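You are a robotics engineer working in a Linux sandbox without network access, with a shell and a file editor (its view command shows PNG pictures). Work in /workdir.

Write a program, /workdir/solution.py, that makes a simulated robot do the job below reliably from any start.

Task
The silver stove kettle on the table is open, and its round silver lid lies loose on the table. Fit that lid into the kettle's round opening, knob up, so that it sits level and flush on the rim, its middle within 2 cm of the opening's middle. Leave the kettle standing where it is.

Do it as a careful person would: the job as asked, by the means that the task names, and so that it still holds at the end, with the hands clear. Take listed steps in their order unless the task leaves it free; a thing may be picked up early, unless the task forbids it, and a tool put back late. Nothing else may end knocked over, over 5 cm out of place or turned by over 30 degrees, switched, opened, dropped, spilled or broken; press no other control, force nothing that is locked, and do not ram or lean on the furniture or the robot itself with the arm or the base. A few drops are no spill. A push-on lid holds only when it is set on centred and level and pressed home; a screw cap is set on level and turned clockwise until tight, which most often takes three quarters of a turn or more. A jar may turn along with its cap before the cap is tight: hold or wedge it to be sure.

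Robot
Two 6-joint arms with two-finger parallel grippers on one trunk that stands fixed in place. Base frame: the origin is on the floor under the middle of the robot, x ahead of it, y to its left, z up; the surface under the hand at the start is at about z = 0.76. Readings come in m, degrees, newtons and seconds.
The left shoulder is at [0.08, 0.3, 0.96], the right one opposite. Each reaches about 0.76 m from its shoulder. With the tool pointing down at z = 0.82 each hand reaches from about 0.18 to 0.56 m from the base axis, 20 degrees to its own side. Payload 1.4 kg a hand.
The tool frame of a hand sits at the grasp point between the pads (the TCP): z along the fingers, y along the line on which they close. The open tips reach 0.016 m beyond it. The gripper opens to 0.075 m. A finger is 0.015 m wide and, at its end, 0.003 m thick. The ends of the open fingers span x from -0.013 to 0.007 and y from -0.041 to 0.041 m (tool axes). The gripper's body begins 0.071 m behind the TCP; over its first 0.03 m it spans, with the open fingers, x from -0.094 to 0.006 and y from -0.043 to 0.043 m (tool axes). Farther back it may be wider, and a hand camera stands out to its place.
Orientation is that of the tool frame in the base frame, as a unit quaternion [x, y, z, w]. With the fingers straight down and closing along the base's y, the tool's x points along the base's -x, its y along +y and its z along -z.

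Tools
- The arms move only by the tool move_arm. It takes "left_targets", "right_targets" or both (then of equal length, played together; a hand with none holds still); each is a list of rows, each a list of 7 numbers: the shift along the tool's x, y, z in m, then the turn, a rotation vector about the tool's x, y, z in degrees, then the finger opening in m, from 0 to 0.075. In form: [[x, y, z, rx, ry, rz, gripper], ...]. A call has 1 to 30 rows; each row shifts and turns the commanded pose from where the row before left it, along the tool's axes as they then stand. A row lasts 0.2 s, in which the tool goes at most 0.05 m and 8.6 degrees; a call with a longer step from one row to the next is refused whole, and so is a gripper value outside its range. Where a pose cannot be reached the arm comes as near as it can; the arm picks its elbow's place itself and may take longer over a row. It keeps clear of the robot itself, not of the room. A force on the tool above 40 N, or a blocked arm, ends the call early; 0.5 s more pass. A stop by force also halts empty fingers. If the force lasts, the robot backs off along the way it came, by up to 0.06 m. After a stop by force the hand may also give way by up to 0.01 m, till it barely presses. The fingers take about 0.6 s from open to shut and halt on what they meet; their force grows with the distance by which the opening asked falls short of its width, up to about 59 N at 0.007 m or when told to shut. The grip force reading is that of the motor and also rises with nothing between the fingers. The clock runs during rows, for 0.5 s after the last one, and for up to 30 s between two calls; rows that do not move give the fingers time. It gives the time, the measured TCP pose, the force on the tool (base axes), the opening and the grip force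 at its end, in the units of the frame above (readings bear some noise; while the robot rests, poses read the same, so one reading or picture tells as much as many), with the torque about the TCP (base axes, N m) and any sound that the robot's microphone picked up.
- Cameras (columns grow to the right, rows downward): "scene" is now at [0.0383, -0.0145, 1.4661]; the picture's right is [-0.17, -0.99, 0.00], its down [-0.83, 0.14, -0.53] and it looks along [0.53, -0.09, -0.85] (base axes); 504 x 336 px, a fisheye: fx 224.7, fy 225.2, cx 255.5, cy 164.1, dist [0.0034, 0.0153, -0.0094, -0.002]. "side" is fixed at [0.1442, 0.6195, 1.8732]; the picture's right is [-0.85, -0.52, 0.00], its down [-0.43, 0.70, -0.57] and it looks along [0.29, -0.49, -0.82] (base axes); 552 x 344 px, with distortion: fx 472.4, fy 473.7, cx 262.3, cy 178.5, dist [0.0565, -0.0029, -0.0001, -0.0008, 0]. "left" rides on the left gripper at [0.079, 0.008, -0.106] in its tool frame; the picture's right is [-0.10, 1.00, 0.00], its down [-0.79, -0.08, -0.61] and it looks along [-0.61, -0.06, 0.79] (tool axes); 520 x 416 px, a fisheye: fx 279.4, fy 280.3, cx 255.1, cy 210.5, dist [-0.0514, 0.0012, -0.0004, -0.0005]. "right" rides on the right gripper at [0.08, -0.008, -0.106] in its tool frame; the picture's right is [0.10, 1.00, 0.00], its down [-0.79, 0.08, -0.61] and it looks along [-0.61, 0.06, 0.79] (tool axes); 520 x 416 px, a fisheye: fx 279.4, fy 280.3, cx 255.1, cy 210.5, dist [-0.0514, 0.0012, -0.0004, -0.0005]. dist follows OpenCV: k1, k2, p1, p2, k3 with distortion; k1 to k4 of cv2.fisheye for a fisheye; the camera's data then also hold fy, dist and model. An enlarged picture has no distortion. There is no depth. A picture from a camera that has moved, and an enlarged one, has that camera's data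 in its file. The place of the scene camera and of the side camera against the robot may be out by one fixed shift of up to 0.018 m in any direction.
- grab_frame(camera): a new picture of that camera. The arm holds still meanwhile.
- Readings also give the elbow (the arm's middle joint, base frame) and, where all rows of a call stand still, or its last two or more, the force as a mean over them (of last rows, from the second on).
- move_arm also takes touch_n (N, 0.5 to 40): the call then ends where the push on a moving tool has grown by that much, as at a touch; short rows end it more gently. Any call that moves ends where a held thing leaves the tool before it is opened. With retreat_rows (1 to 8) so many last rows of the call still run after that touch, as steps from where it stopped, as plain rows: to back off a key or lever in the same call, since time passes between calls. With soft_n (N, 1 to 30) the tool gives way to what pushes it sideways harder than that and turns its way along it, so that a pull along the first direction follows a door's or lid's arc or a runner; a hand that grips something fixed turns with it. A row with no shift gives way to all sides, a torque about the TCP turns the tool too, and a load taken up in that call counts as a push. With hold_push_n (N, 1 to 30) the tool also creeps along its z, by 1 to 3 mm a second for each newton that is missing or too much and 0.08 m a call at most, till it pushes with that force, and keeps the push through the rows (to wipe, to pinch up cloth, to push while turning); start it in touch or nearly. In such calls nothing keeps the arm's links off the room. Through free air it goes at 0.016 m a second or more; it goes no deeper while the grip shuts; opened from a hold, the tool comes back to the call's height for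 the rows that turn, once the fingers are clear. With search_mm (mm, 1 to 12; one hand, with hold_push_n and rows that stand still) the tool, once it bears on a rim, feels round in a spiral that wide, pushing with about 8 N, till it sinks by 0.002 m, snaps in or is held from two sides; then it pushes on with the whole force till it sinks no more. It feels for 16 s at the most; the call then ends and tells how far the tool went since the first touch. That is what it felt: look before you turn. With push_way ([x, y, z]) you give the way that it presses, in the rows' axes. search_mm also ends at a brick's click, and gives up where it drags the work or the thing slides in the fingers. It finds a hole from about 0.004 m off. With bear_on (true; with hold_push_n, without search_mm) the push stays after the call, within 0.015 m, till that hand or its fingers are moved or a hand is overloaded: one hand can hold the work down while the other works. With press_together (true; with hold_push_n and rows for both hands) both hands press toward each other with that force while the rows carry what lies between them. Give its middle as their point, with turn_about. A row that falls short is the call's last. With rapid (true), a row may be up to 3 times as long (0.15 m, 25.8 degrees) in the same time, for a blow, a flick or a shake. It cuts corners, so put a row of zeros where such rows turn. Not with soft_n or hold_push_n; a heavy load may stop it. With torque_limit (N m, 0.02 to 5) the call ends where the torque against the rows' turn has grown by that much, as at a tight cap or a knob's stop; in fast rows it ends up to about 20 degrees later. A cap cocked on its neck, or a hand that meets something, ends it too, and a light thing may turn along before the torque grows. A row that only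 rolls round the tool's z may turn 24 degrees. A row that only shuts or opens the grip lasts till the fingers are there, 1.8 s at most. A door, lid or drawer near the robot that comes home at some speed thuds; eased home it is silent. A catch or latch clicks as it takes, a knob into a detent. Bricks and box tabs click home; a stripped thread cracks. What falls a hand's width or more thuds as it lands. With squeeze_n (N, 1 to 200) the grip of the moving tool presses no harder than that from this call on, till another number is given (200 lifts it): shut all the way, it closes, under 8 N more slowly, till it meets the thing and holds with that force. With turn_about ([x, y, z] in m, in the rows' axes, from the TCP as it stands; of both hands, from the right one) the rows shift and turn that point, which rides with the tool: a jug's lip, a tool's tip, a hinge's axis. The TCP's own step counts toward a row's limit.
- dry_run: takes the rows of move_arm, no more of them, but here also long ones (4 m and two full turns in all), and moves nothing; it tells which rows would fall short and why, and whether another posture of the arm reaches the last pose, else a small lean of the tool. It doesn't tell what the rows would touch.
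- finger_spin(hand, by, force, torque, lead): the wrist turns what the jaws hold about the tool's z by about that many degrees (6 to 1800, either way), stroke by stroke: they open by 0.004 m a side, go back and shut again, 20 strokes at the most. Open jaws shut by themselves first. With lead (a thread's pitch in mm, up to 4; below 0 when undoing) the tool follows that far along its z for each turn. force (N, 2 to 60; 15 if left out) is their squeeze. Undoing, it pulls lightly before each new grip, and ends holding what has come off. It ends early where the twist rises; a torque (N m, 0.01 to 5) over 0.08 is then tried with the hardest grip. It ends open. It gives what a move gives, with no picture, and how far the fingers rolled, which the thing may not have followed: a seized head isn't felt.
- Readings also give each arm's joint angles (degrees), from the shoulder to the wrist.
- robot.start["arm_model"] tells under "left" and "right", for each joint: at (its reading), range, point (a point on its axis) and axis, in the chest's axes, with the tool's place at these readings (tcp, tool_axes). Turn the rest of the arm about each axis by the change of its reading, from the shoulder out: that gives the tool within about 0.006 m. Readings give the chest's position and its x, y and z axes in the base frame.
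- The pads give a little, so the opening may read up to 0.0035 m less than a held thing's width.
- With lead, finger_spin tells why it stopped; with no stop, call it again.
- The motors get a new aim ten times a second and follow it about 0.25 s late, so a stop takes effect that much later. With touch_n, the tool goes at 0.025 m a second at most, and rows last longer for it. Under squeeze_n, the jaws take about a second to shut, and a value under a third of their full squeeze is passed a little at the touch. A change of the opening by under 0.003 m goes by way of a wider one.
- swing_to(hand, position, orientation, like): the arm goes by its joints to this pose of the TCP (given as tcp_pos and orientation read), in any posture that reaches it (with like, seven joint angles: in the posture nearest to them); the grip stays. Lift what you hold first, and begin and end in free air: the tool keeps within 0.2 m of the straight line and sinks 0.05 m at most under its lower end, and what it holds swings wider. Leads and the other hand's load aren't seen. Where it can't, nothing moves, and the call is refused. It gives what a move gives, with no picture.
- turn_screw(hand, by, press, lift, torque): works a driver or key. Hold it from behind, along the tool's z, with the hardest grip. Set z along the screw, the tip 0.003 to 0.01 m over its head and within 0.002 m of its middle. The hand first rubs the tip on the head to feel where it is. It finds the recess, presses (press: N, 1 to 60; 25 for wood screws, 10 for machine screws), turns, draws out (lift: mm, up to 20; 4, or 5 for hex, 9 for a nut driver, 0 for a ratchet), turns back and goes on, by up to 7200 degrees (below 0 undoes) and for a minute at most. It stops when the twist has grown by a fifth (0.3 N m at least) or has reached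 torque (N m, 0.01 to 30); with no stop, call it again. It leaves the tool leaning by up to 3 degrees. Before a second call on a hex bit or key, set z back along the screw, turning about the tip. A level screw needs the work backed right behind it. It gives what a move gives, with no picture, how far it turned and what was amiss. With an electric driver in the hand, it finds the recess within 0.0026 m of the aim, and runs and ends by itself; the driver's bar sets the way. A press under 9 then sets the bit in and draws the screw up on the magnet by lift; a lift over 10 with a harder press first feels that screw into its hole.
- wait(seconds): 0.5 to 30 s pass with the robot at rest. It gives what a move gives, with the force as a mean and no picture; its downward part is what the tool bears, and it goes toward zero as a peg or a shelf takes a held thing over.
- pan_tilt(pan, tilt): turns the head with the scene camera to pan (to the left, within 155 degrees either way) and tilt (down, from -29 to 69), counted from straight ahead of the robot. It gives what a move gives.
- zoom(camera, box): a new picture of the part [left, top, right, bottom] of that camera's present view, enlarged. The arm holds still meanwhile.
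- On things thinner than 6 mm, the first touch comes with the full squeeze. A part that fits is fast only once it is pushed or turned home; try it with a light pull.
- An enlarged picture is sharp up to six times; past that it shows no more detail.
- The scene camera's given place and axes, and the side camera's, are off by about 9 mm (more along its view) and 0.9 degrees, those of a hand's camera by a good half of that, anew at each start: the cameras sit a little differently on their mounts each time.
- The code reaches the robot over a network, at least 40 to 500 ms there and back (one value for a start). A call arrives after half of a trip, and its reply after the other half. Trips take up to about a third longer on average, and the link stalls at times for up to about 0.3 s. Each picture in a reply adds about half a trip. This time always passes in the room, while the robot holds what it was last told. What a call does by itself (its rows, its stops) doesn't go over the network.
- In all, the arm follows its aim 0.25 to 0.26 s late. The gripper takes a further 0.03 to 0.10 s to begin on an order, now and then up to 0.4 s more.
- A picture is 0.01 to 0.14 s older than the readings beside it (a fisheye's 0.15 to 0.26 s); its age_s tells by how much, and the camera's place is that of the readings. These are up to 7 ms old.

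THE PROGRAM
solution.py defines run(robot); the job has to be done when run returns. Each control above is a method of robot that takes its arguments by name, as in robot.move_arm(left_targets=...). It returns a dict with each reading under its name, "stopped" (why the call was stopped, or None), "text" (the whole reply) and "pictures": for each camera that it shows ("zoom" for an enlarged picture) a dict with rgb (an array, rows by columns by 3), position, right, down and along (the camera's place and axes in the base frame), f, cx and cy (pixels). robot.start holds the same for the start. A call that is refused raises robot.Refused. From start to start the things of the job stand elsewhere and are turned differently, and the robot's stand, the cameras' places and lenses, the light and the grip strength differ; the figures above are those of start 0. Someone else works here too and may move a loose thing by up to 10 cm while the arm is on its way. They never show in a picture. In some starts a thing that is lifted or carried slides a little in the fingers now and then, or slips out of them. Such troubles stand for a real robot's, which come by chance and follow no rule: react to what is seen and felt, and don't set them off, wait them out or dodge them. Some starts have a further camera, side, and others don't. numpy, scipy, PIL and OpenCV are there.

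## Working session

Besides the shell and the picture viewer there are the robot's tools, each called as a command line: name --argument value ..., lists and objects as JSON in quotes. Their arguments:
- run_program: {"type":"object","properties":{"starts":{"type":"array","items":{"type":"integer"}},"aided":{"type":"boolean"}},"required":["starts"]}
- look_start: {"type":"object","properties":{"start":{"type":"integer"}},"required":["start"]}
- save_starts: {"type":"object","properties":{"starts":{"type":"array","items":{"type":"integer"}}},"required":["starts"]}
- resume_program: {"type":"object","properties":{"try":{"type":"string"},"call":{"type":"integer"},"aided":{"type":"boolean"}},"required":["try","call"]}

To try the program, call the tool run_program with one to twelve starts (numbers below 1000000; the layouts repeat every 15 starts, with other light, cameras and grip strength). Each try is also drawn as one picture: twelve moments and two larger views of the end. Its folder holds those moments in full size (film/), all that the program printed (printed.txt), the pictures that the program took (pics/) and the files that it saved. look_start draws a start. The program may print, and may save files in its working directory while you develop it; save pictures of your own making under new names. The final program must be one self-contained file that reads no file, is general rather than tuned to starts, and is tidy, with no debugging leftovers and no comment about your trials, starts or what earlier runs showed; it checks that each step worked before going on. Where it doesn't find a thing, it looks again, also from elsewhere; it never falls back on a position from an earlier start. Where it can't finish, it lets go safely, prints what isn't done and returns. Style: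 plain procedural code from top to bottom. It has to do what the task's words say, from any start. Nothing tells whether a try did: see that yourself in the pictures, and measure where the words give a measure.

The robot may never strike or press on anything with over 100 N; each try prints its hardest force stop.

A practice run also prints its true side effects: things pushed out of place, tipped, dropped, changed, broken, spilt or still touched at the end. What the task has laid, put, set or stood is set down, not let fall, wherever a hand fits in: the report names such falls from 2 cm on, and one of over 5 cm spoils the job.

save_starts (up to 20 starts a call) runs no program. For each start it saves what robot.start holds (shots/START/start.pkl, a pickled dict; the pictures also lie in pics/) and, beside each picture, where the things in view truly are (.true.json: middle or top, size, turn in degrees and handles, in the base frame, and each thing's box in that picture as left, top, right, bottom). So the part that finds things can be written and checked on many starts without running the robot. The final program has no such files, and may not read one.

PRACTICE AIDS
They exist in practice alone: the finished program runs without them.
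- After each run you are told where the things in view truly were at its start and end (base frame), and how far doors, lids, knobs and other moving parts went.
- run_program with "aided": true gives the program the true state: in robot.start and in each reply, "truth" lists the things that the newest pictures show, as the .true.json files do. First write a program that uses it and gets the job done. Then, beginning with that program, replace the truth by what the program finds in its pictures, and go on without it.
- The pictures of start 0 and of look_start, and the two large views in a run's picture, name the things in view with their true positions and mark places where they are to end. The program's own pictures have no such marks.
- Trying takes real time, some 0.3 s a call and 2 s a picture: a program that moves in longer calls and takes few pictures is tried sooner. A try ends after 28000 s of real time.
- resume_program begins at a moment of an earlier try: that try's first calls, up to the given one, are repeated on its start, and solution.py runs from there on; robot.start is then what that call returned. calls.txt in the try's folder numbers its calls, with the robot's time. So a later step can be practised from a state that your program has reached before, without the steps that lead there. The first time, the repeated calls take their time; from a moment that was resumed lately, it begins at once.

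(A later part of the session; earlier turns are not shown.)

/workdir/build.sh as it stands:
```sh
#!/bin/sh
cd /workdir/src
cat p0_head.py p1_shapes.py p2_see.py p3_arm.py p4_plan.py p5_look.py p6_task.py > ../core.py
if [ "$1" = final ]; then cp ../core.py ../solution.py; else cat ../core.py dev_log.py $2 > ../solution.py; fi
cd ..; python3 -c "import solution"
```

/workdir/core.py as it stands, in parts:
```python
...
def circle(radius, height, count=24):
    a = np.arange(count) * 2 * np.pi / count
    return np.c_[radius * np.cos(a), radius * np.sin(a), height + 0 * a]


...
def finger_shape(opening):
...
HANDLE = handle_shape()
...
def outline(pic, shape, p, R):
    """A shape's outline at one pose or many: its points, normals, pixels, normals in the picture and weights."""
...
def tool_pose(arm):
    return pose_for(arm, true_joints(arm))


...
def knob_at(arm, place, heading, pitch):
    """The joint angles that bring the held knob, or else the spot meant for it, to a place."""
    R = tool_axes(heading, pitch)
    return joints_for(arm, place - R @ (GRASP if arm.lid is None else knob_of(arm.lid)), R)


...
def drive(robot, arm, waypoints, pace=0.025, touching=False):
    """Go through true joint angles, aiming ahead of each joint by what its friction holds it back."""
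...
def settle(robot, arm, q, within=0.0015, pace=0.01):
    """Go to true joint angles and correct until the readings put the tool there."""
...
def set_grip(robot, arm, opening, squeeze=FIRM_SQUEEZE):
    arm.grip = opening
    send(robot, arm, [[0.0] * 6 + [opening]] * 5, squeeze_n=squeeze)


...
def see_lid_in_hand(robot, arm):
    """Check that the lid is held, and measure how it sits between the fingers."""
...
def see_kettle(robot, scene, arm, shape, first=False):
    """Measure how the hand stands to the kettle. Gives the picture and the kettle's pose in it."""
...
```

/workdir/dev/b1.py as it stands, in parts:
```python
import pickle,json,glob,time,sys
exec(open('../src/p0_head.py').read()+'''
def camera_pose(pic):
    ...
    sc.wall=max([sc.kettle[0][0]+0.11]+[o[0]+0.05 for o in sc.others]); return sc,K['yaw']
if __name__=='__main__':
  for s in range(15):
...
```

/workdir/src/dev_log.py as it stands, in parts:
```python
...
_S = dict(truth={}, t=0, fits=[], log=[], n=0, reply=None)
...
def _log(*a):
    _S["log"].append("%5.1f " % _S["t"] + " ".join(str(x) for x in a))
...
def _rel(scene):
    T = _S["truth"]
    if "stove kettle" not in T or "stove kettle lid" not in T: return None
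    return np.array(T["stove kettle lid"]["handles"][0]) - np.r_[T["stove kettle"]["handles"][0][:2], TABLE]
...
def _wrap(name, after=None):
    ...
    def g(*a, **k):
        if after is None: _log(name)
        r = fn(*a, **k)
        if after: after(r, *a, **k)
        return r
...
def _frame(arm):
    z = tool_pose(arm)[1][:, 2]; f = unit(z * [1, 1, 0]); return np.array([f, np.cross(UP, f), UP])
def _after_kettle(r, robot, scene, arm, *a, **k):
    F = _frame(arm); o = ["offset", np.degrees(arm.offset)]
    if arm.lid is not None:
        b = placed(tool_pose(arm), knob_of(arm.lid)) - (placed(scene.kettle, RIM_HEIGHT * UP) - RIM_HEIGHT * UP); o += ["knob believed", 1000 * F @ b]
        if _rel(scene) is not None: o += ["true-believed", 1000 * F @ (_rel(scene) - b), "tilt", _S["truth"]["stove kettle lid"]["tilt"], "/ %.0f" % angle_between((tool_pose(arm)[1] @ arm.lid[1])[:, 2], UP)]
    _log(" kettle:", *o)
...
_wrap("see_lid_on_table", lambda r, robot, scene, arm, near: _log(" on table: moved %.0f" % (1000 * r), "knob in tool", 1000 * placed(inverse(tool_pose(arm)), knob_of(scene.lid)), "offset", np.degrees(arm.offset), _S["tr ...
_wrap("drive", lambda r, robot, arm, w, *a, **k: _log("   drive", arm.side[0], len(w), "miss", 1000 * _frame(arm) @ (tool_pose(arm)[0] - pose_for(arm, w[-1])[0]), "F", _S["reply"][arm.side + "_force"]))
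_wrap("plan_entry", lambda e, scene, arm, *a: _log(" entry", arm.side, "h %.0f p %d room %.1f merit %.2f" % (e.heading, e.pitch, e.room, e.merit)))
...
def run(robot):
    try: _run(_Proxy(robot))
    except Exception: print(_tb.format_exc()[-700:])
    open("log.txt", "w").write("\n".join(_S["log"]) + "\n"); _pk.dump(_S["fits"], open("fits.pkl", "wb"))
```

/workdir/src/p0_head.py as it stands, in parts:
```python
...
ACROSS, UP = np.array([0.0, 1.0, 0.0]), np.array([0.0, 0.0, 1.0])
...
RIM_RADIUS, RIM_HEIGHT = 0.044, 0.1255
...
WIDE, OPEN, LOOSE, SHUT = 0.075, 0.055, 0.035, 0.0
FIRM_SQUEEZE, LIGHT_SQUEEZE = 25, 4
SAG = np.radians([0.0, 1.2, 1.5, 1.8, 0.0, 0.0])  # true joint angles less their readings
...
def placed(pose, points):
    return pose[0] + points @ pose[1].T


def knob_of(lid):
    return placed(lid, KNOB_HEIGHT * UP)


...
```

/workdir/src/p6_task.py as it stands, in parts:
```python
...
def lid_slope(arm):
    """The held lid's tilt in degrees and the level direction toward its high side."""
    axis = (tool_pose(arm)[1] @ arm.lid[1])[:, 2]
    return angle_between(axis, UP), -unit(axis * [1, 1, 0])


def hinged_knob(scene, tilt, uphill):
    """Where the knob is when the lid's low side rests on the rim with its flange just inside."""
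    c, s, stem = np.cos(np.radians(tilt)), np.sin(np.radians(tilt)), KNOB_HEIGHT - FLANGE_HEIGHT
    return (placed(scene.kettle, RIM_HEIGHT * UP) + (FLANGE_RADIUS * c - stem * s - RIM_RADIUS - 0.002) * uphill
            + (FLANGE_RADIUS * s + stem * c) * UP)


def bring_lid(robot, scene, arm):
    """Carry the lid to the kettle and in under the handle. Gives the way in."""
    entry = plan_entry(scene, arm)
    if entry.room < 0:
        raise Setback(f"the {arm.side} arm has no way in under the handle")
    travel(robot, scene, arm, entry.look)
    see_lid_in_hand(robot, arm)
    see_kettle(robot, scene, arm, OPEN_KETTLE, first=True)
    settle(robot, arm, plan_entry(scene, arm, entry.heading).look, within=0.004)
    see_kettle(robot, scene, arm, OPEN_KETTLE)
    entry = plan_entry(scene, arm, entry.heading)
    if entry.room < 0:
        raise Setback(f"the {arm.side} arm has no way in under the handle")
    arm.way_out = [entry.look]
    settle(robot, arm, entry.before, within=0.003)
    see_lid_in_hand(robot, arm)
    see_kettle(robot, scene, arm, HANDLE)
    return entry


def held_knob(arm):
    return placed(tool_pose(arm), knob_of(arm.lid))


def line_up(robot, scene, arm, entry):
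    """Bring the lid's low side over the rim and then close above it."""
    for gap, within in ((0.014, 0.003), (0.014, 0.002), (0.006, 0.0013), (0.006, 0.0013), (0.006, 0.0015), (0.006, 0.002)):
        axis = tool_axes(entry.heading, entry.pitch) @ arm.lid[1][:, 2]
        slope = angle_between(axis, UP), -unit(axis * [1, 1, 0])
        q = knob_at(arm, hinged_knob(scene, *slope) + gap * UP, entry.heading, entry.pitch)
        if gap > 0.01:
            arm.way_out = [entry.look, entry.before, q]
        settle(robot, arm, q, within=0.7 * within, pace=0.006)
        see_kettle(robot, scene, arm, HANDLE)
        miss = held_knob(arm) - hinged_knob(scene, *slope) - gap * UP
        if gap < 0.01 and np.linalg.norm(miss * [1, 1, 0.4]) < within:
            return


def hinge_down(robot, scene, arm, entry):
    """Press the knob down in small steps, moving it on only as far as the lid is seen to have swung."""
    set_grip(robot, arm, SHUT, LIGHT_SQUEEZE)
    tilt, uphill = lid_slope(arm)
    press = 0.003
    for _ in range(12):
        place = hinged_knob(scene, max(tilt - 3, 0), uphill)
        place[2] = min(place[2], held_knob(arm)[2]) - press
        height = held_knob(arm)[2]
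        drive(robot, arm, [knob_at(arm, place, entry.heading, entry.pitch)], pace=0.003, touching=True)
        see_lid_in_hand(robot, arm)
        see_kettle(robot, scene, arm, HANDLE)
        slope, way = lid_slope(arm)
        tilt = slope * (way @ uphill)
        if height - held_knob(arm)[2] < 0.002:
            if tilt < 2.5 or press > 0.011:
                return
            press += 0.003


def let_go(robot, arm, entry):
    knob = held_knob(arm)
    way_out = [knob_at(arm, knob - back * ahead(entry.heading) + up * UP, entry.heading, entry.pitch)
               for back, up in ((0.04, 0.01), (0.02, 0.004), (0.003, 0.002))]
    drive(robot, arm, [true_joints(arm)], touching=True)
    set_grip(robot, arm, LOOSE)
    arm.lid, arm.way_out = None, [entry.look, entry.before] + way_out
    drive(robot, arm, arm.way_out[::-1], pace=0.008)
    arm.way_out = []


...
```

```bash
cd /workdir; sed -n '/take_lid/,$p' runs/017_start3/log.txt | head -70; echo ------; sed -n '/take_lid/,$p' runs/017_start5/log.txt | head -90
```

```text
 11.3 take_lid
 21.2  grip (0.055,) 0.0546 0.1 (array([  29.8, -271.6,   33. ]), 0)
 24.7    drive r 1 miss [-2.6  0.1 -1.2] F [-0.6, -0.5, 0.7]
 24.7    fit#8 call 12 LID_FROM_SIDE 0.77 [ -6.4 -35.4 -12.9] [-5.1  3.2 -0. ]
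 24.7  on table: moved 35 knob in tool [ 35.5 -31.4  99.6] offset [ 0.  -0.4 -0.1  0.9  2.2 -1.7] [[0.426, -0.263, 0.793]]
 28.4    drive r 1 miss [0.1 0.1 0.3] F [-0.4, 1.0, 2.4]
 28.4    fit#9 call 14 LID_FROM_SIDE 0.72 [-1.8 -1.2  0.6] [ 1.2  1.8 -0. ]
 28.4  on table: moved 2 knob in tool [ 4.1 -2.3 34.1] offset [ 0.   0.8  0.2 -1.1  0.5 -2.2] [[0.426, -0.263, 0.793]]
 31.0    drive r 1 miss [-1.8 -1.3 -2.8] F [-2.7, 0.4, 0.9]
 32.3    drive r 1 miss [ 0.4  0.6 -1.3] F [0.8, 1.4, -1.2]
 32.3    fit#10 call 17 LID_FROM_SIDE 0.79 [-0.1  0.1 -0.5] [-0.1 -0.2  0. ]
 32.3  on table: moved 1 knob in tool [-1.2 -0.5  4. ] offset [ 0.   1.   0.2 -1.5  0.3 -2.2] [[0.426, -0.263, 0.793]]
 36.3  grip (0.0,) 0.0217 25.9 (array([  29.5, -269.4,   33. ]), 0)
 38.4    drive r 1 miss [-2.5 -2.7 -3.8] F [-0.1, 0.2, -3.0]
 38.4    fit#11 call 20 LID_FROM_SIDE 0.76 [ 0.6 -0.4 -0.1] [-0.9 -0.8 -0. ]
 38.4  in hand: knob [-1.2  0.2  4.1] pitch 38.9 roll 0.2 w 0.0217
 38.4 bring_lid
 38.4  entry right h 9 p 7 room 13.6 merit -0.10
 45.2    drive r 3 miss [-0.7 -2.7 -3.5] F [-0.9, -3.6, 0.1]
 45.2    fit#12 call 22 LID_FROM_SIDE 0.80 [ 0.2 -0.   0.1] [-0.1 -0.  -0. ]
 45.2  in hand: knob [-1.3  0.2  4.3] pitch 38.9 roll 0.3 w 0.0217
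 45.2    fit#13 call 23 OPEN_KETTLE 0.83 [ 9.7 -9.9  4.9] [ 2.2  1.  -1.3]
 45.2  kettle: offset [ 1.5  2.1  0.8 -3.3 -0.3  0. ] knob believed [-140.2   16.9  230.7] true-believed [ 1.9 -1.1  1.3] tilt 31 / 31
 45.2  entry right h 9 p 7 room 13.6 merit -0.10
 48.7    drive r 1 miss [1.  1.  2.4] F [1.2, 3.4, -1.1]
 48.7    fit#14 call 25 OPEN_KETTLE 0.78 [ 2.9 -2.1  0.3] [-0.1 -0.  -0.2]
 48.7  kettle: offset [ 2.2  2.2  1.4 -4.3 -0.9  0.2] knob believed [-132.9    4.1  241.5] true-believed [ 2.7 -0.9  2.5] tilt 32 / 33
 48.7  entry right h 9 p 7 room 13.6 merit -0.10
 52.7    drive r 1 miss [-0.  -1.2 -2.2] F [-3.1, -1.8, 0.1]
 52.7    fit#15 call 27 LID_FROM_SIDE 0.70 [-0.9  0.2  0.1] [ 0.3 -0.4 -0. ]
 52.7  in hand: knob [-1.2  0.4  3.2] pitch 39.4 roll 0.1 w 0.0217
 52.7    fit#16 call 28 HANDLE 0.66 [-1.5  0.8 -0.4] [-0.3 -0.  -0. ]
 52.7  kettle: offset [ 1.9  2.1  1.6 -4.6 -0.5  0.2] knob believed [-60.1  -2.4 185. ] true-believed [ 4.8 -1.6  3. ] tilt 31 / 32
 52.7 line_up
 56.9    drive r 1 miss [ 0.1  0.4 -0. ] F [-1.3, -1.1, -1.2]
 56.9    fit#17 call 30 HANDLE 0.84 [-1.4  1.8 -3. ] [-0.1 -0.2 -0.3]
 56.9  kettle: offset [ 1.3  1.4  1.7 -4.   0.4  0.2] knob believed [-21.5  -2.  187.7] true-believed [ 2.9 -0.   1.3] tilt 30 / 32
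 58.9    drive r 1 miss [ 0.7 -0.9 -2.5] F [0.7, 1.0, 0.6]
 60.4    drive r 1 miss [-0.3 -1.1 -1.2] F [3.8, 1.5, -2.3]
 61.6    drive r 1 miss [0.6 0.4 1.6] F [-1.4, -3.4, 0.9]
 63.0    drive r 1 miss [ 0.8 -1.   0.7] F [0.9, 1.2, -1.3]
 64.3    drive r 1 miss [-0.2 -0.6 -1.4] F [1.8, 2.3, -1.0]
 64.3    fit#18 call 36 HANDLE 0.82 [-1.4  1.2  0.4] [ 0.1 -0.1 -0.1]
 64.3  kettle: offset [ 1.   1.5  1.6 -3.9  0.8  0.2] knob believed [-21.9  -1.7 182.9] true-believed [ 2.4 -0.2  1.1] tilt 30 / 32
 66.7    drive r 1 miss [ 0.5 -0.9 -0. ] F [-0.1, -0.4, 1.2]
 68.0    drive r 1 miss [-0.2  1.2  0.3] F [0.7, -0.4, 1.8]
 69.4    drive r 1 miss [-0.2 -0.5 -0. ] F [1.5, 2.3, -1.2]
 69.4    fit#19 call 40 HANDLE 0.82 [-0.9 -0.6  0.1] [ 0.   0.  -0.1]
 69.4  kettle: offset [ 0.9  1.6  1.4 -3.9  0.9  0.3] knob believed [-22.5  -0.1 176.6] true-believed [2.3 0.2 1.4] tilt 31 / 33
 69.4 hinge_down
 71.8  grip (0.0, 4) 0.0224 6.3 (array([-20.2,   0.2, 178. ]), 31)
 73.9    drive r 1 miss [0. 0. 2.] F [-0.8, 0.5, 2.2]
 73.9    fit#20 call 43 LID_FROM_SIDE 0.68 [-0.5 -0.6 -1. ] [-1.3  3.3 -0. ]
 73.9  in hand: knob [-1.3  0.3  4.3] pitch 35.9 roll 0.7 w 0.0224
 73.9    fit#21 call 44 HANDLE 0.81 [ 1.5 -1.2  0.8] [ 0.  -0.   0.1]
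 73.9  kettle: offset [ 1.2  1.8  1.4 -3.9  0.6  0.2] knob believed [-21.    1.4 167.7] true-believed [ 2.  -0.5  2.3] tilt 28 / 29
 76.9    drive r 1 miss [-0.7  1.6  1. ] F [-4.1, -3.0, 0.0]
 76.9    fit#22 call 46 LID_FROM_SIDE 0.59 [ 0.2 -0.1  0.6] [-0.3 -0.7 -0. ]
 76.9  in hand: knob [-1.6  0.4  4.1] pitch 36.5 roll 1.1 w 0.0224
 76.9    fit#23 call 47 HANDLE 0.80 [ 0.3 -0.1 -0.1] [-0.1  0.   0. ]
 76.9  kettle: offset [ 1.2  1.7  1.5 -4.1  0.6  0.2] knob believed [-19.8   1.5 166.1] true-believed [2.8 0.1 1.9] tilt 25 / 30
 80.2    drive r 1 miss [0.4 1.4 4.1] F [-1.4, 0.6, 1.7]
 80.2    fit#24 call 49 LID_FROM_SIDE 0.50 [-1.6  0.1 -1. ] [-0.1  7.2  0. ]
 80.2  in hand: knob [-2.7  0.2  6.1] pitch 29.4 roll 0.2 w 0.0224
 80.2    fit#25 call 50 HANDLE 0.78 [-0.8 -0.3 -0.1] [-0.   0.1  0. ]
 80.2  kettle: offset [ 1.2  1.8  1.3 -4.1  0.5  0.2] knob believed [-15.5   1.4 165.1] true-believed [ 0.6 -0.1  1.9] tilt 22 / 23
 84.2    drive r 1 miss [1.7 1.7 6.6] F [-2.5, -1.8, 1.0]
 84.2    fit#26 call 52 LID_FROM_SIDE 0.54 [ 2.  -0.1  2.2] [-1.8  3.4  0. ]
 84.2  in hand: knob [-6.   0.6  9.7] pitch 25.8 roll 1.4 w 0.0224
 84.2    fit#27 call 53 HANDLE 0.76 [-0.4  0.   0.3] [0.  0.1 0. ]
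------
 11.2 take_lid
 21.3  grip (0.055,) 0.0547 0.0 (array([-123.9, -234.6,   33. ]), 0)
 30.7    drive l 3 miss [-4.5  2.6  0.4] F [-4.0, 4.5, -0.5]
 30.7    fit#8 call 13 LID_FROM_SIDE 0.72 [ -8.3  26.6 -27.7] [ 2.6  2.  -0. ]
 30.7  on table: moved 38 knob in tool [68.1  8.4 84.4] offset [-0.  -0.5  0.4  1.4 -0.   0. ] [[0.464, -0.192, 0.793]]
 34.4    drive l 1 miss [ 3.9 -0.8  0.3] F [-4.0, 2.5, 2.0]
 35.7    drive l 1 miss [-0.8  1.  -5.1] F [3.1, -4.6, -0.9]
 36.9    drive l 1 miss [-3.  -2.5 -5.2] F [2.9, -3.3, -2.4]
 38.1    drive l 1 miss [-0.4  2.  -2.4] F [0.3, 0.2, -2.0]
 38.1    fit#9 call 18 LID_FROM_SIDE 0.69 [ 0.7 -2.1  1.5] [ 1.   0.9 -0. ]
 38.1  on table: moved 3 knob in tool [-1.3 -3.  34.4] offset [-0.   0.3  0.  -0.2  0.  -0. ] [[0.464, -0.192, 0.793]]
 41.3    drive l 1 miss [-1.3 -1.1 -1.7] F [-5.8, 5.0, 1.1]
 42.5    drive l 1 miss [2.4 1.2 2. ] F [-5.5, 7.3, 3.4]
 44.0    drive l 1 miss [ 0.7 -0.2  1.2] F [4.1, -4.3, -2.1]
 44.0    fit#10 call 22 LID_FROM_SIDE 0.77 [-2.8 -1.5  0.3] [ 0.3 -0.   0. ]
 44.0  on table: moved 3 knob in tool [ 0.5 -2.9  4.5] offset [-0.   0.6 -0.1 -0.7 -0.1  0.1] [[0.464, -0.192, 0.793]]
 47.8  grip (0.0,) 0.0219 24.2 (array([ 194.8, -177. ,   33. ]), 0)
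 49.9    drive l 1 miss [-3.5  0.5 -7.7] F [0.3, 0.0, -3.2]
 49.9    fit#11 call 25 LID_FROM_SIDE 0.72 [ 1.5 -1.8  1.5] [-0.6 -0.4  0. ]
 49.9  in hand: knob [-1.9 -0.   5.1] pitch 38.1 roll -0.0 w 0.0219
 49.9 bring_lid
 49.9  entry left h -24 p 7 room 12.2 merit -0.14
 57.2    drive l 3 miss [-0.5  0.1  3.6] F [2.1, -2.1, 0.4]
 57.2    fit#12 call 27 LID_FROM_SIDE 0.85 [ 0.2 -0.   0. ] [ 0. -0.  0.]
 57.2  in hand: knob [-2.  -0.   5.2] pitch 38.1 roll -0.1 w 0.0219
 57.2    fit#13 call 28 OPEN_KETTLE 0.83 [ 3.7  9.4 -0.9] [0.  1.5 1.4]
 57.2  kettle: offset [-0.8  0.1  1.4 -2.8 -0.3 -0.7] knob believed [-135.   -11.9  242. ] true-believed [ 1.8 -0.5  2. ] tilt 25 / 26
 57.2  entry left h -24 p 7 room 12.2 merit -0.14
 60.6    drive l 1 miss [-0.6  0.8 -8.3] F [-1.9, -0.7, -2.9]
 61.9    drive l 1 miss [-0.4 -0.5 -1.1] F [1.8, -0.1, -0.6]
 61.9    fit#14 call 31 OPEN_KETTLE 0.81 [-1.1 -2.7  0. ] [-0.   0.  -0.1]
 61.9  kettle: offset [-0.4 -0.3  2.2 -3.4 -0.6 -1. ] knob believed [-131.7    2.4  238.1] true-believed [ 2.4 -0.8  2.9] tilt 24 / 25
 61.9  entry left h -24 p 7 room 12.2 merit -0.14
 66.0    drive l 1 miss [-0.5 -0.4  1. ] F [-2.5, 0.6, 0.6]
 66.0    fit#15 call 33 LID_FROM_SIDE 0.69 [-1.6  1.5  0.4] [ 0.1 -1.1 -0. ]
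 66.0  in hand: knob [-1.8  0.5  2.7] pitch 39.1 roll -0.5 w 0.0219
 66.0    fit#16 call 34 HANDLE 0.66 [-4.4  3.9  2.3] [ 0.1  0.  -0.1]
 66.0  kettle: offset [-0.5  1.4  1.2 -4.3 -0.4 -0.8] knob believed [-57.8  -1.4 185.8] true-believed [ 4.  -0.4  2.2] tilt 30 / 32
 66.0 line_up
 69.7    drive l 1 miss [ 0.4  0.  -1.1] F [-3.6, 0.7, -0.1]
 69.7    fit#17 call 36 HANDLE 0.83 [ 0.2  0.3 -2. ] [ 0.2 -0.1  0. ]
 69.7  kettle: offset [-0.4  1.   1.2 -3.9 -0.6 -0.6] knob believed [-22.6   0.2 185.5] true-believed [ 3.3 -0.9  0.5] tilt 30 / 32
 71.7    drive l 1 miss [-0.7  1.  -0.4] F [0.8, -1.1, 1.3]
 71.7    fit#18 call 38 HANDLE 0.83 [-0.3  0.1  0.2] [ 0.  -0.1 -0. ]
 71.7  kettle: offset [-0.4  1.   1.1 -3.8 -0.6 -0.5] knob believed [-23.2   0.9 184.1] true-believed [ 3.5 -0.8  0.9] tilt 30 / 32
 73.8    drive l 1 miss [-1.  -0.1 -0.4] F [0.5, 1.2, 2.2]
 75.3    drive l 1 miss [1.6 0.4 1.8] F [-2.2, 1.6, 1.5]
 76.7    drive l 1 miss [ 0.7 -0.6 -2.4] F [-0.3, -0.6, 1.0]
 77.9    drive l 1 miss [-1.1 -0.9 -3.5] F [2.0, -1.0, -2.8]
 79.3    drive l 1 miss [0.2 0.8 1.7] F [0.1, -0.8, -1.6]
 79.3    fit#19 call 44 HANDLE 0.83 [-0.1 -0.   0.9] [-0.   0.1 -0. ]
 79.3  kettle: offset [-0.4  1.3  1.1 -4.1 -0.5 -0.6] knob believed [-22.8   0.3 177.4] true-believed [ 3.1 -0.2  1.6] tilt 30 / 32
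 79.3 hinge_down
 81.7  grip (0.0, 4) 0.0224 8.2 (array([-19.7,   0.1, 179. ]), 30)
 83.9    drive l 1 miss [ 0.5 -1.   3. ] F [-1.0, 2.1, 1.1]
 83.9    fit#20 call 47 LID_FROM_SIDE 0.71 [ 0.6 -1.2 -0.9] [0.7 3.5 0. ]
 83.9  in hand: knob [-2.2 -0.   5.4] pitch 35.5 roll 0.1 w 0.0224
 83.9    fit#21 call 48 HANDLE 0.79 [-2.  -1.2 -0.4] [ 0.   0.1 -0. ]
 83.9  kettle: offset [-0.1  1.4  1.  -4.2 -0.8 -0.7] knob believed [-16.6   0.2 170.1] true-believed [0.  0.2 0.9] tilt 28 / 29
 87.3    drive l 1 miss [1.3 1.2 1.1] F [-0.4, -0.3, 2.2]
 87.3    fit#22 call 50 LID_FROM_SIDE 0.57 [-0.1  0.1  0.3] [ 0.3  0.1 -0. ]
 87.3  in hand: knob [-2.5 -0.1  5.3] pitch 35.4 roll -0.1 w 0.0224
 87.3    fit#23 call 51 HANDLE 0.79 [-0.   0.7 -0.4] [-0.1  0.1 -0. ]
 87.3  kettle: offset [-0.3  1.4  1.  -4.3 -0.6 -0.7] knob believed [-17.2   0.1 166.9] true-believed [0.7 0.3 1.1] tilt 24 / 29
 90.7    drive l 1 miss [ 1.6 -0.8  2.4] F [-0.4, 0.0, 2.0]
 90.7    fit#24 call 53 LID_FROM_SIDE 0.54 [-0.3 -0.  -0.3] [1.3 3.6 0. ]
 90.7  in hand: knob [-3.5 -0.1  6.9] pitch 31.6 roll 0.2 w 0.0224
 90.7    fit#25 call 54 HANDLE 0.79 [-0.3  0.   0.4] [0. 0. 0.]
 90.7  kettle: offset [-0.2  1.6  1.  -4.5 -0.7 -0.8] knob believed [-14.7  -1.  166.7] true-believed [-1.5  0.4  0.3] tilt 23 / 25
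 94.0    drive l 1 miss [ 2.  -0.1  5.8] F [0.1, 0.3, 1.6]
 94.0    fit#26 call 56 LID_FROM_SIDE 0.53 [-2.2  0.8 -1.2] [2.6 6.4 0. ]
 94.0  in hand: knob [-3.9 -0.1  8.2] pitch 24.7 roll 0.4 w 0.0224
 94.0    fit#27 call 57 HANDLE 0.78 [-0.   0.6  0.1] [-0.   0.1  0.1]
 94.0  kettle: offset [-0.3  1.7  1.  -4.7 -0.6 -0.8] knob believed [-12.3  -0.8 166.2] true-believed [-2.5 -0.2 -0.2] tilt 22 / 19
 98.7    drive l 1 miss [3.  0.5 8.2] F [-2.6, 0.5, 2.0]
 98.7    fit#28 call 59 LID_FROM_SIDE 0.46 [-0.5  0.3  3.4] [-1.3 -4.5  0. ]
 98.7    fit#29 call 59 LID_FROM_SIDE 0.49 [18.  -9.1 14.8] [-2.1 -1.9 -0. ]
 98.7 Setback: the lid is not held as it should be
 98.7 withdraw
102.3    drive l 1 miss [-0.2  2.4 -2.2] F [1.1, 0.7, -2.7]
104.1    drive l 1 miss [0.9 0.2 1.1] F [2.5, -1.3, -2.2]
107.0    drive l 1 miss [-0.3  0.8  2.8] F [3.0, -0.7, -0.1]
111.0    drive l 1 miss [-3.8 -1.3 -3. ] F [0.8, -2.1, -3.8]
111.0 survey
112.1    fit#30 call 66 KETTLE_FROM_ABOVE 0.61 [-67.7  35.1  -5.8] [  -0.     0.1 -110.6]
112.1    fit#31 call 67 KETTLE_FROM_ABOVE 0.75 [ 4.  -1.1 -4.9] [-0.2 -0.1 -0.3]
112.1    fit#32 call 67 KETTLE_FROM_ABOVE 0.72 [ 4.  -1.2 -4.8] [-0.1  0.1 -0.3]
112.1    fit#33 call 67 SMALL_LID 0.42 [ 173.6 -223.5    0.1] [-0. -0.  0.]
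112.1 bring_lid
112.1  entry left h -21 p 7 room 13.6 merit -0.11
```

```bash
cd /workdir; cat > dev/vf.py <<'E'
import sys, pickle, numpy as np, cv2
sys.path.insert(0,'/workdir')
import core as C
np.set_printoptions(linewidth=200, suppress=True, precision=1)
def load(run):
    F=pickle.load(open(f'/workdir/runs/{run}/fits.pkl','rb'))
    for f in F:
        for k in ('rgb','hidden'):
            f['pic'][k]=cv2.imdecode(f['pic'][k],cv2.IMREAD_UNCHANGED)
    return F
def shape_of(f): return getattr(C,f['shape']) if f['shape']!='fingers' else C.finger_shape(0.075)
def draw(pic, shape, pose, scale=1.5, img=None, col=(0,255,0), gain=True):
    if img is None:
        img=pic['rgb'][...,::-1].astype(np.float32)
        if gain: img=255*(img/255)**0.75
        img[pic['hidden']>0]=img[pic['hidden']>0]*[1,0.85,1]
        img=cv2.resize(img.astype(np.uint8),None,fx=scale,fy=scale,interpolation=cv2.INTER_CUBIC)
    if shape is not None:
        _,_,px,way,w=C.outline(pic,shape,*pose)
        for p in px[w>0]:
            cv2.circle(img,tuple(np.rint(((p+0.5)*scale-0.5)*4).astype(int).tolist()),4,col,-1,cv2.LINE_AA,2)
    return img
def sheet(imgs,cols,path):
    h=max(i.shape[0] for i in imgs); w=max(i.shape[1] for i in imgs)
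    rows=-(-len(imgs)//cols); S=np.zeros((rows*h,cols*w,3),np.uint8)
    for k,i in enumerate(imgs): S[k//cols*h:k//cols*h+i.shape[0],k%cols*w:k%cols*w+i.shape[1]]=i
    cv2.imwrite(path,S)
if __name__=='__main__':
    imgs=[]; cache={}
    for a in sys.argv[3:]:
        run,ids=a.split(':')
        F=cache.setdefault(run,load(run))
        for i in ids.split(','):
            f=F[int(i)]; im=draw(f['pic'],shape_of(f),f['pose'],float(sys.argv[2]))
            cv2.putText(im,f"{run}#{i} {f['support']:.2f}",(5,15),0,0.5,(0,0,255),1); imgs.append(im)
    sheet(imgs,int(sys.argv[1]),'/workdir/v/f.png')
E
python3 dev/vf.py 2 1.5 017_start5:12,15,22,26
```

```text
(no output)
```

View /workdir/v/f.png

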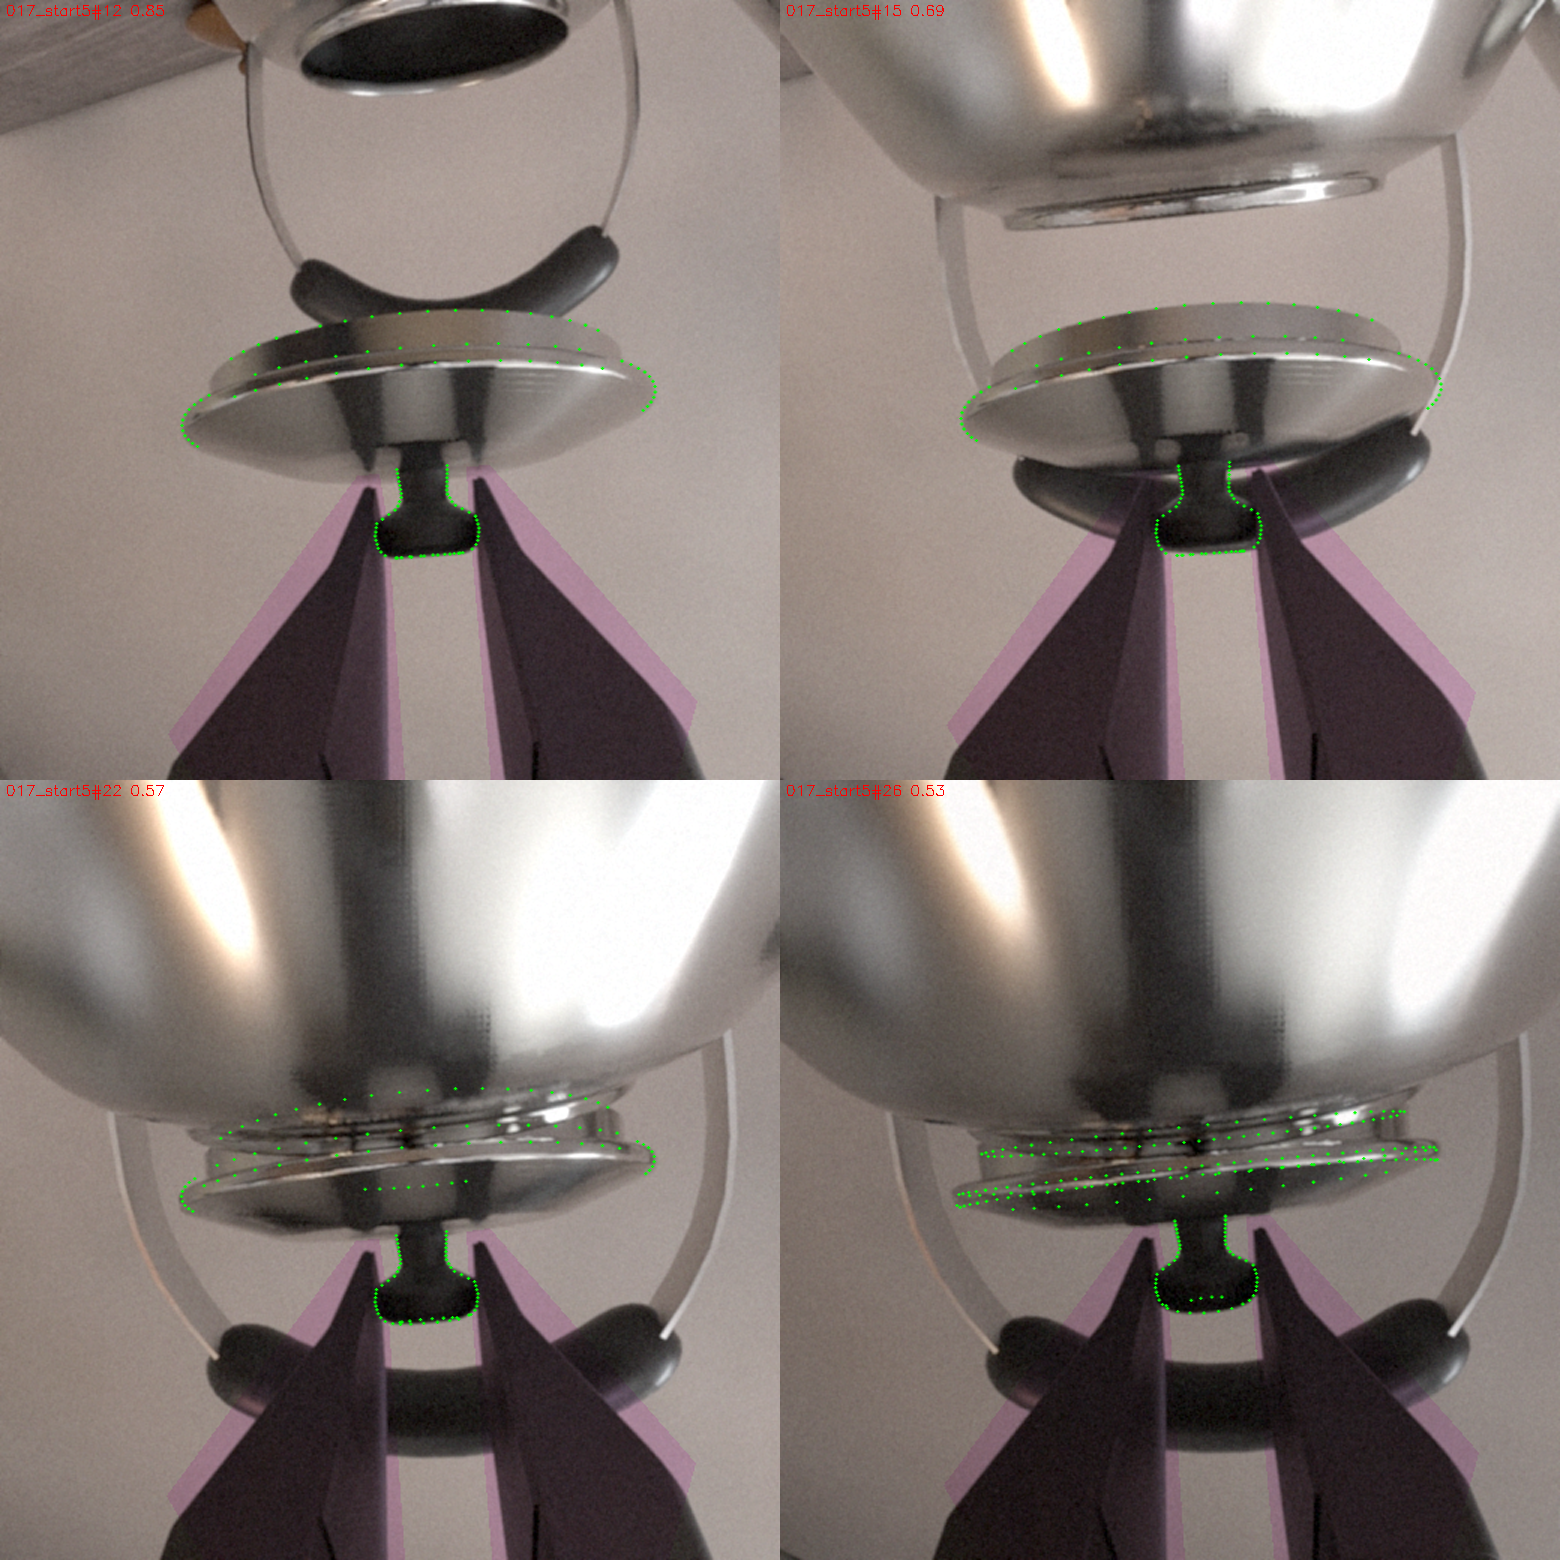

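```bash
cd /workdir; python3 - <<'E'
s=open('src/p6_task.py').read()
a=s.index('def hinge_down'); b=s.index('def let_go')
s=s[:a]+'''def hinge_down(robot, scene, arm, entry):
    """Set the lid's low side on the rim and ease the knob along its arc, always pressing square to the lid."""
    tilt, uphill = lid_slope(arm)
    tilts = np.linspace(tilt, 0, 30)
    arc = np.array([hinged_knob(scene, t, uphill) for t in tilts])
    drive(robot, arm, [knob_at(arm, arc[0] - 0.002 * UP, entry.heading, entry.pitch)], pace=0.003, touching=True)
    set_grip(robot, arm, SHUT, LIGHT_SQUEEZE)
    press, reached = 0.003, -1
    for _ in range(16):
        last, reached = reached, np.argmin(np.linalg.norm(arc - held_knob(arm), axis=1))
        if reached <= last:
            press += 0.002
        if press > 0.012 or last > 27:
            return
        goal = min(reached + 3, 29)
        inward = np.sin(np.radians(tilts[goal])) * uphill - np.cos(np.radians(tilts[goal])) * UP
        drive(robot, arm, [knob_at(arm, arc[goal] + press * inward, entry.heading, entry.pitch)], pace=0.003, touching=True)


'''+s[b:]
s=s.replace('''    settle(robot, arm, entry.before, within=0.003)
    see_lid_in_hand(robot, arm)
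''','''    settle(robot, arm, entry.before, within=0.003)
''')
s=s.replace('''        settle(robot, arm, q, within=0.7 * within, pace=0.006)
        see_kettle(robot, scene, arm, HANDLE)
''','''        settle(robot, arm, q, within=0.7 * within, pace=0.006)
        if gap > 0.01:
            see_lid_in_hand(robot, arm)
        see_kettle(robot, scene, arm, HANDLE)
''')
open('src/p6_task.py','w').write(s)
s=open('src/dev_log.py').read()
s=s.replace('''"F", _S["reply"][arm.side + "_force"]))''','''"F", _S["reply"][arm.side + "_force"], *_lidnow(arm)))''')
s=s.replace('''def _after_kettle''','''def _lidnow(arm):
    r = _rel(0)
    if arm.lid is None or r is None or np.hypot(*r[:2]) > 0.05 or "scene" not in _S: return []
    b = placed(tool_pose(arm), knob_of(arm.lid)) - (placed(_S["scene"].kettle, RIM_HEIGHT * UP) - RIM_HEIGHT * UP)
    return ["believed", 1000 * _frame(arm) @ b, "true", 1000 * _frame(arm) @ r, "tilt", _S["truth"]["stove kettle lid"]["tilt"], "w", arm.width]
def _after_kettle''')
s=s.replace('''    F = _frame(arm); o =''','''    _S["scene"] = scene; F = _frame(arm); o =''')
s=s.replace('''        if after is None: _log(name)
''','''        if after is None:
            _log(name, "call", _S["n"]); _S.setdefault("states", {})[_S["n"]] = (name, _pk.dumps(a[1:]))
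''')
s=s.replace('''_pk.dump(_S["fits"], open("fits.pkl", "wb"))''','''_pk.dump(_S["fits"], open("fits.pkl", "wb")); _pk.dump(_S.get("states"), open("states.pkl", "wb"))''')
open('src/dev_log.py','w').write(s)
s=open('src/p0_head.py').read()
s=s.replace("FIRM_SQUEEZE, LIGHT_SQUEEZE = 25, 4","FIRM_SQUEEZE, LIGHT_SQUEEZE = 25, 2")
open('src/p0_head.py','w').write(s)
E
./build.sh
```

```text
(no output)
```

run_program --starts '[2,3,4,5]' --aided true

```text
start 2: the program ran to its end; ended at 156 s after 78 calls; force stops 0; side effects: none; picture: runs/018_start2/film.png
truly, at the start (base frame, m): stove kettle lid middle [0.423, -0.201, 0.778], turned 3.0 degrees; stove kettle middle [0.588, 0.092, 0.872], turned -82.0 degrees; teapot lid middle [0.589, -0.24, 0.78], turned 90.0 degrees
truly, at the end (base frame, m): stove kettle lid middle [0.594, 0.079, 0.903], turned -40.0 degrees; stove kettle middle [0.588, 0.092, 0.872], turned -82.0 degrees; teapot lid middle [0.589, -0.24, 0.78], turned 90.0 degrees
hand sees (np.float64(0.007157198956530907), np.float64(0.0059847510714753915), np.float64(8.958494566219995))
on kettle (np.float64(0.01120473318596901), np.float64(0.0035212537641440833), np.float64(12.740751208870911))

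start 3: the program ran to its end; ended at 110 s after 59 calls; force stops 0; side effects: none; picture: runs/018_start3/film.png
truly, at the start (base frame, m): stove kettle lid middle [0.426, -0.263, 0.778], turned 33.0 degrees; stove kettle middle [0.516, -0.02, 0.872], turned 99.0 degrees; teapot lid middle [0.669, -0.24, 0.78], turned 90.0 degrees
truly, at the end (base frame, m): stove kettle lid middle [0.517, -0.002, 0.902], turned 66.0 degrees; stove kettle middle [0.516, -0.02, 0.872], turned 99.0 degrees
hand sees (np.float64(0.0058184430200682756), np.float64(0.0054647786495058415), np.float64(7.004094383962271))
on kettle (np.float64(0.007403647134126228), np.float64(0.0034934952272631103), np.float64(6.4091352646287465))

start 4: the program ran to its end; ended at 152 s after 83 calls; force stops 0; side effects: none; picture: runs/018_start4/film.png
truly, at the start (base frame, m): stove kettle lid middle [0.42, -0.054, 0.778], turned 175.0 degrees; stove kettle middle [0.511, 0.164, 0.872], turned 167.0 degrees; teapot lid middle [0.594, -0.19, 0.78], turned 90.0 degrees
truly, at the end (base frame, m): stove kettle lid middle [0.497, 0.17, 0.902], turned -141.0 degrees; stove kettle middle [0.511, 0.164, 0.872], turned 167.0 degrees; teapot lid middle [0.594, -0.19, 0.78], turned 90.0 degrees
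hand sees (np.float64(0.004103089950146042), np.float64(0.005345304047643162), np.float64(5.9105381456625095))
Setback: the head's camera does not find the lid
on kettle (np.float64(0.0034032860744102806), np.float64(0.00783977193577906), np.float64(6.75860773843712))

start 5: the program ran to its end; ended at 172 s after 87 calls; force stops 0; side effects: none; picture: runs/018_start5/film.png
truly, at the start (base frame, m): stove kettle lid middle [0.464, -0.192, 0.778], turned -101.0 degrees; stove kettle middle [0.483, 0.089, 0.872], turned -110.0 degrees; teapot lid middle [0.721, -0.19, 0.78], turned 90.0 degrees
truly, at the end (base frame, m): stove kettle lid middle [0.479, 0.071, 0.902], turned -89.0 degrees; stove kettle middle [0.483, 0.089, 0.872], turned -110.0 degrees
Setback: the left arm stopped short (stopped in row 10 (left hand): the held thing left the tool; the commanded pose is now the measured one)
Setback: the lid is not held as it should be
hand sees (np.float64(0.003687054693616289), np.float64(0.00529920866364203), np.float64(6.345986021052166))
on kettle (np.float64(0.005807558552067269), np.float64(0.0021968456863204477), np.float64(4.875263045398132))
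```

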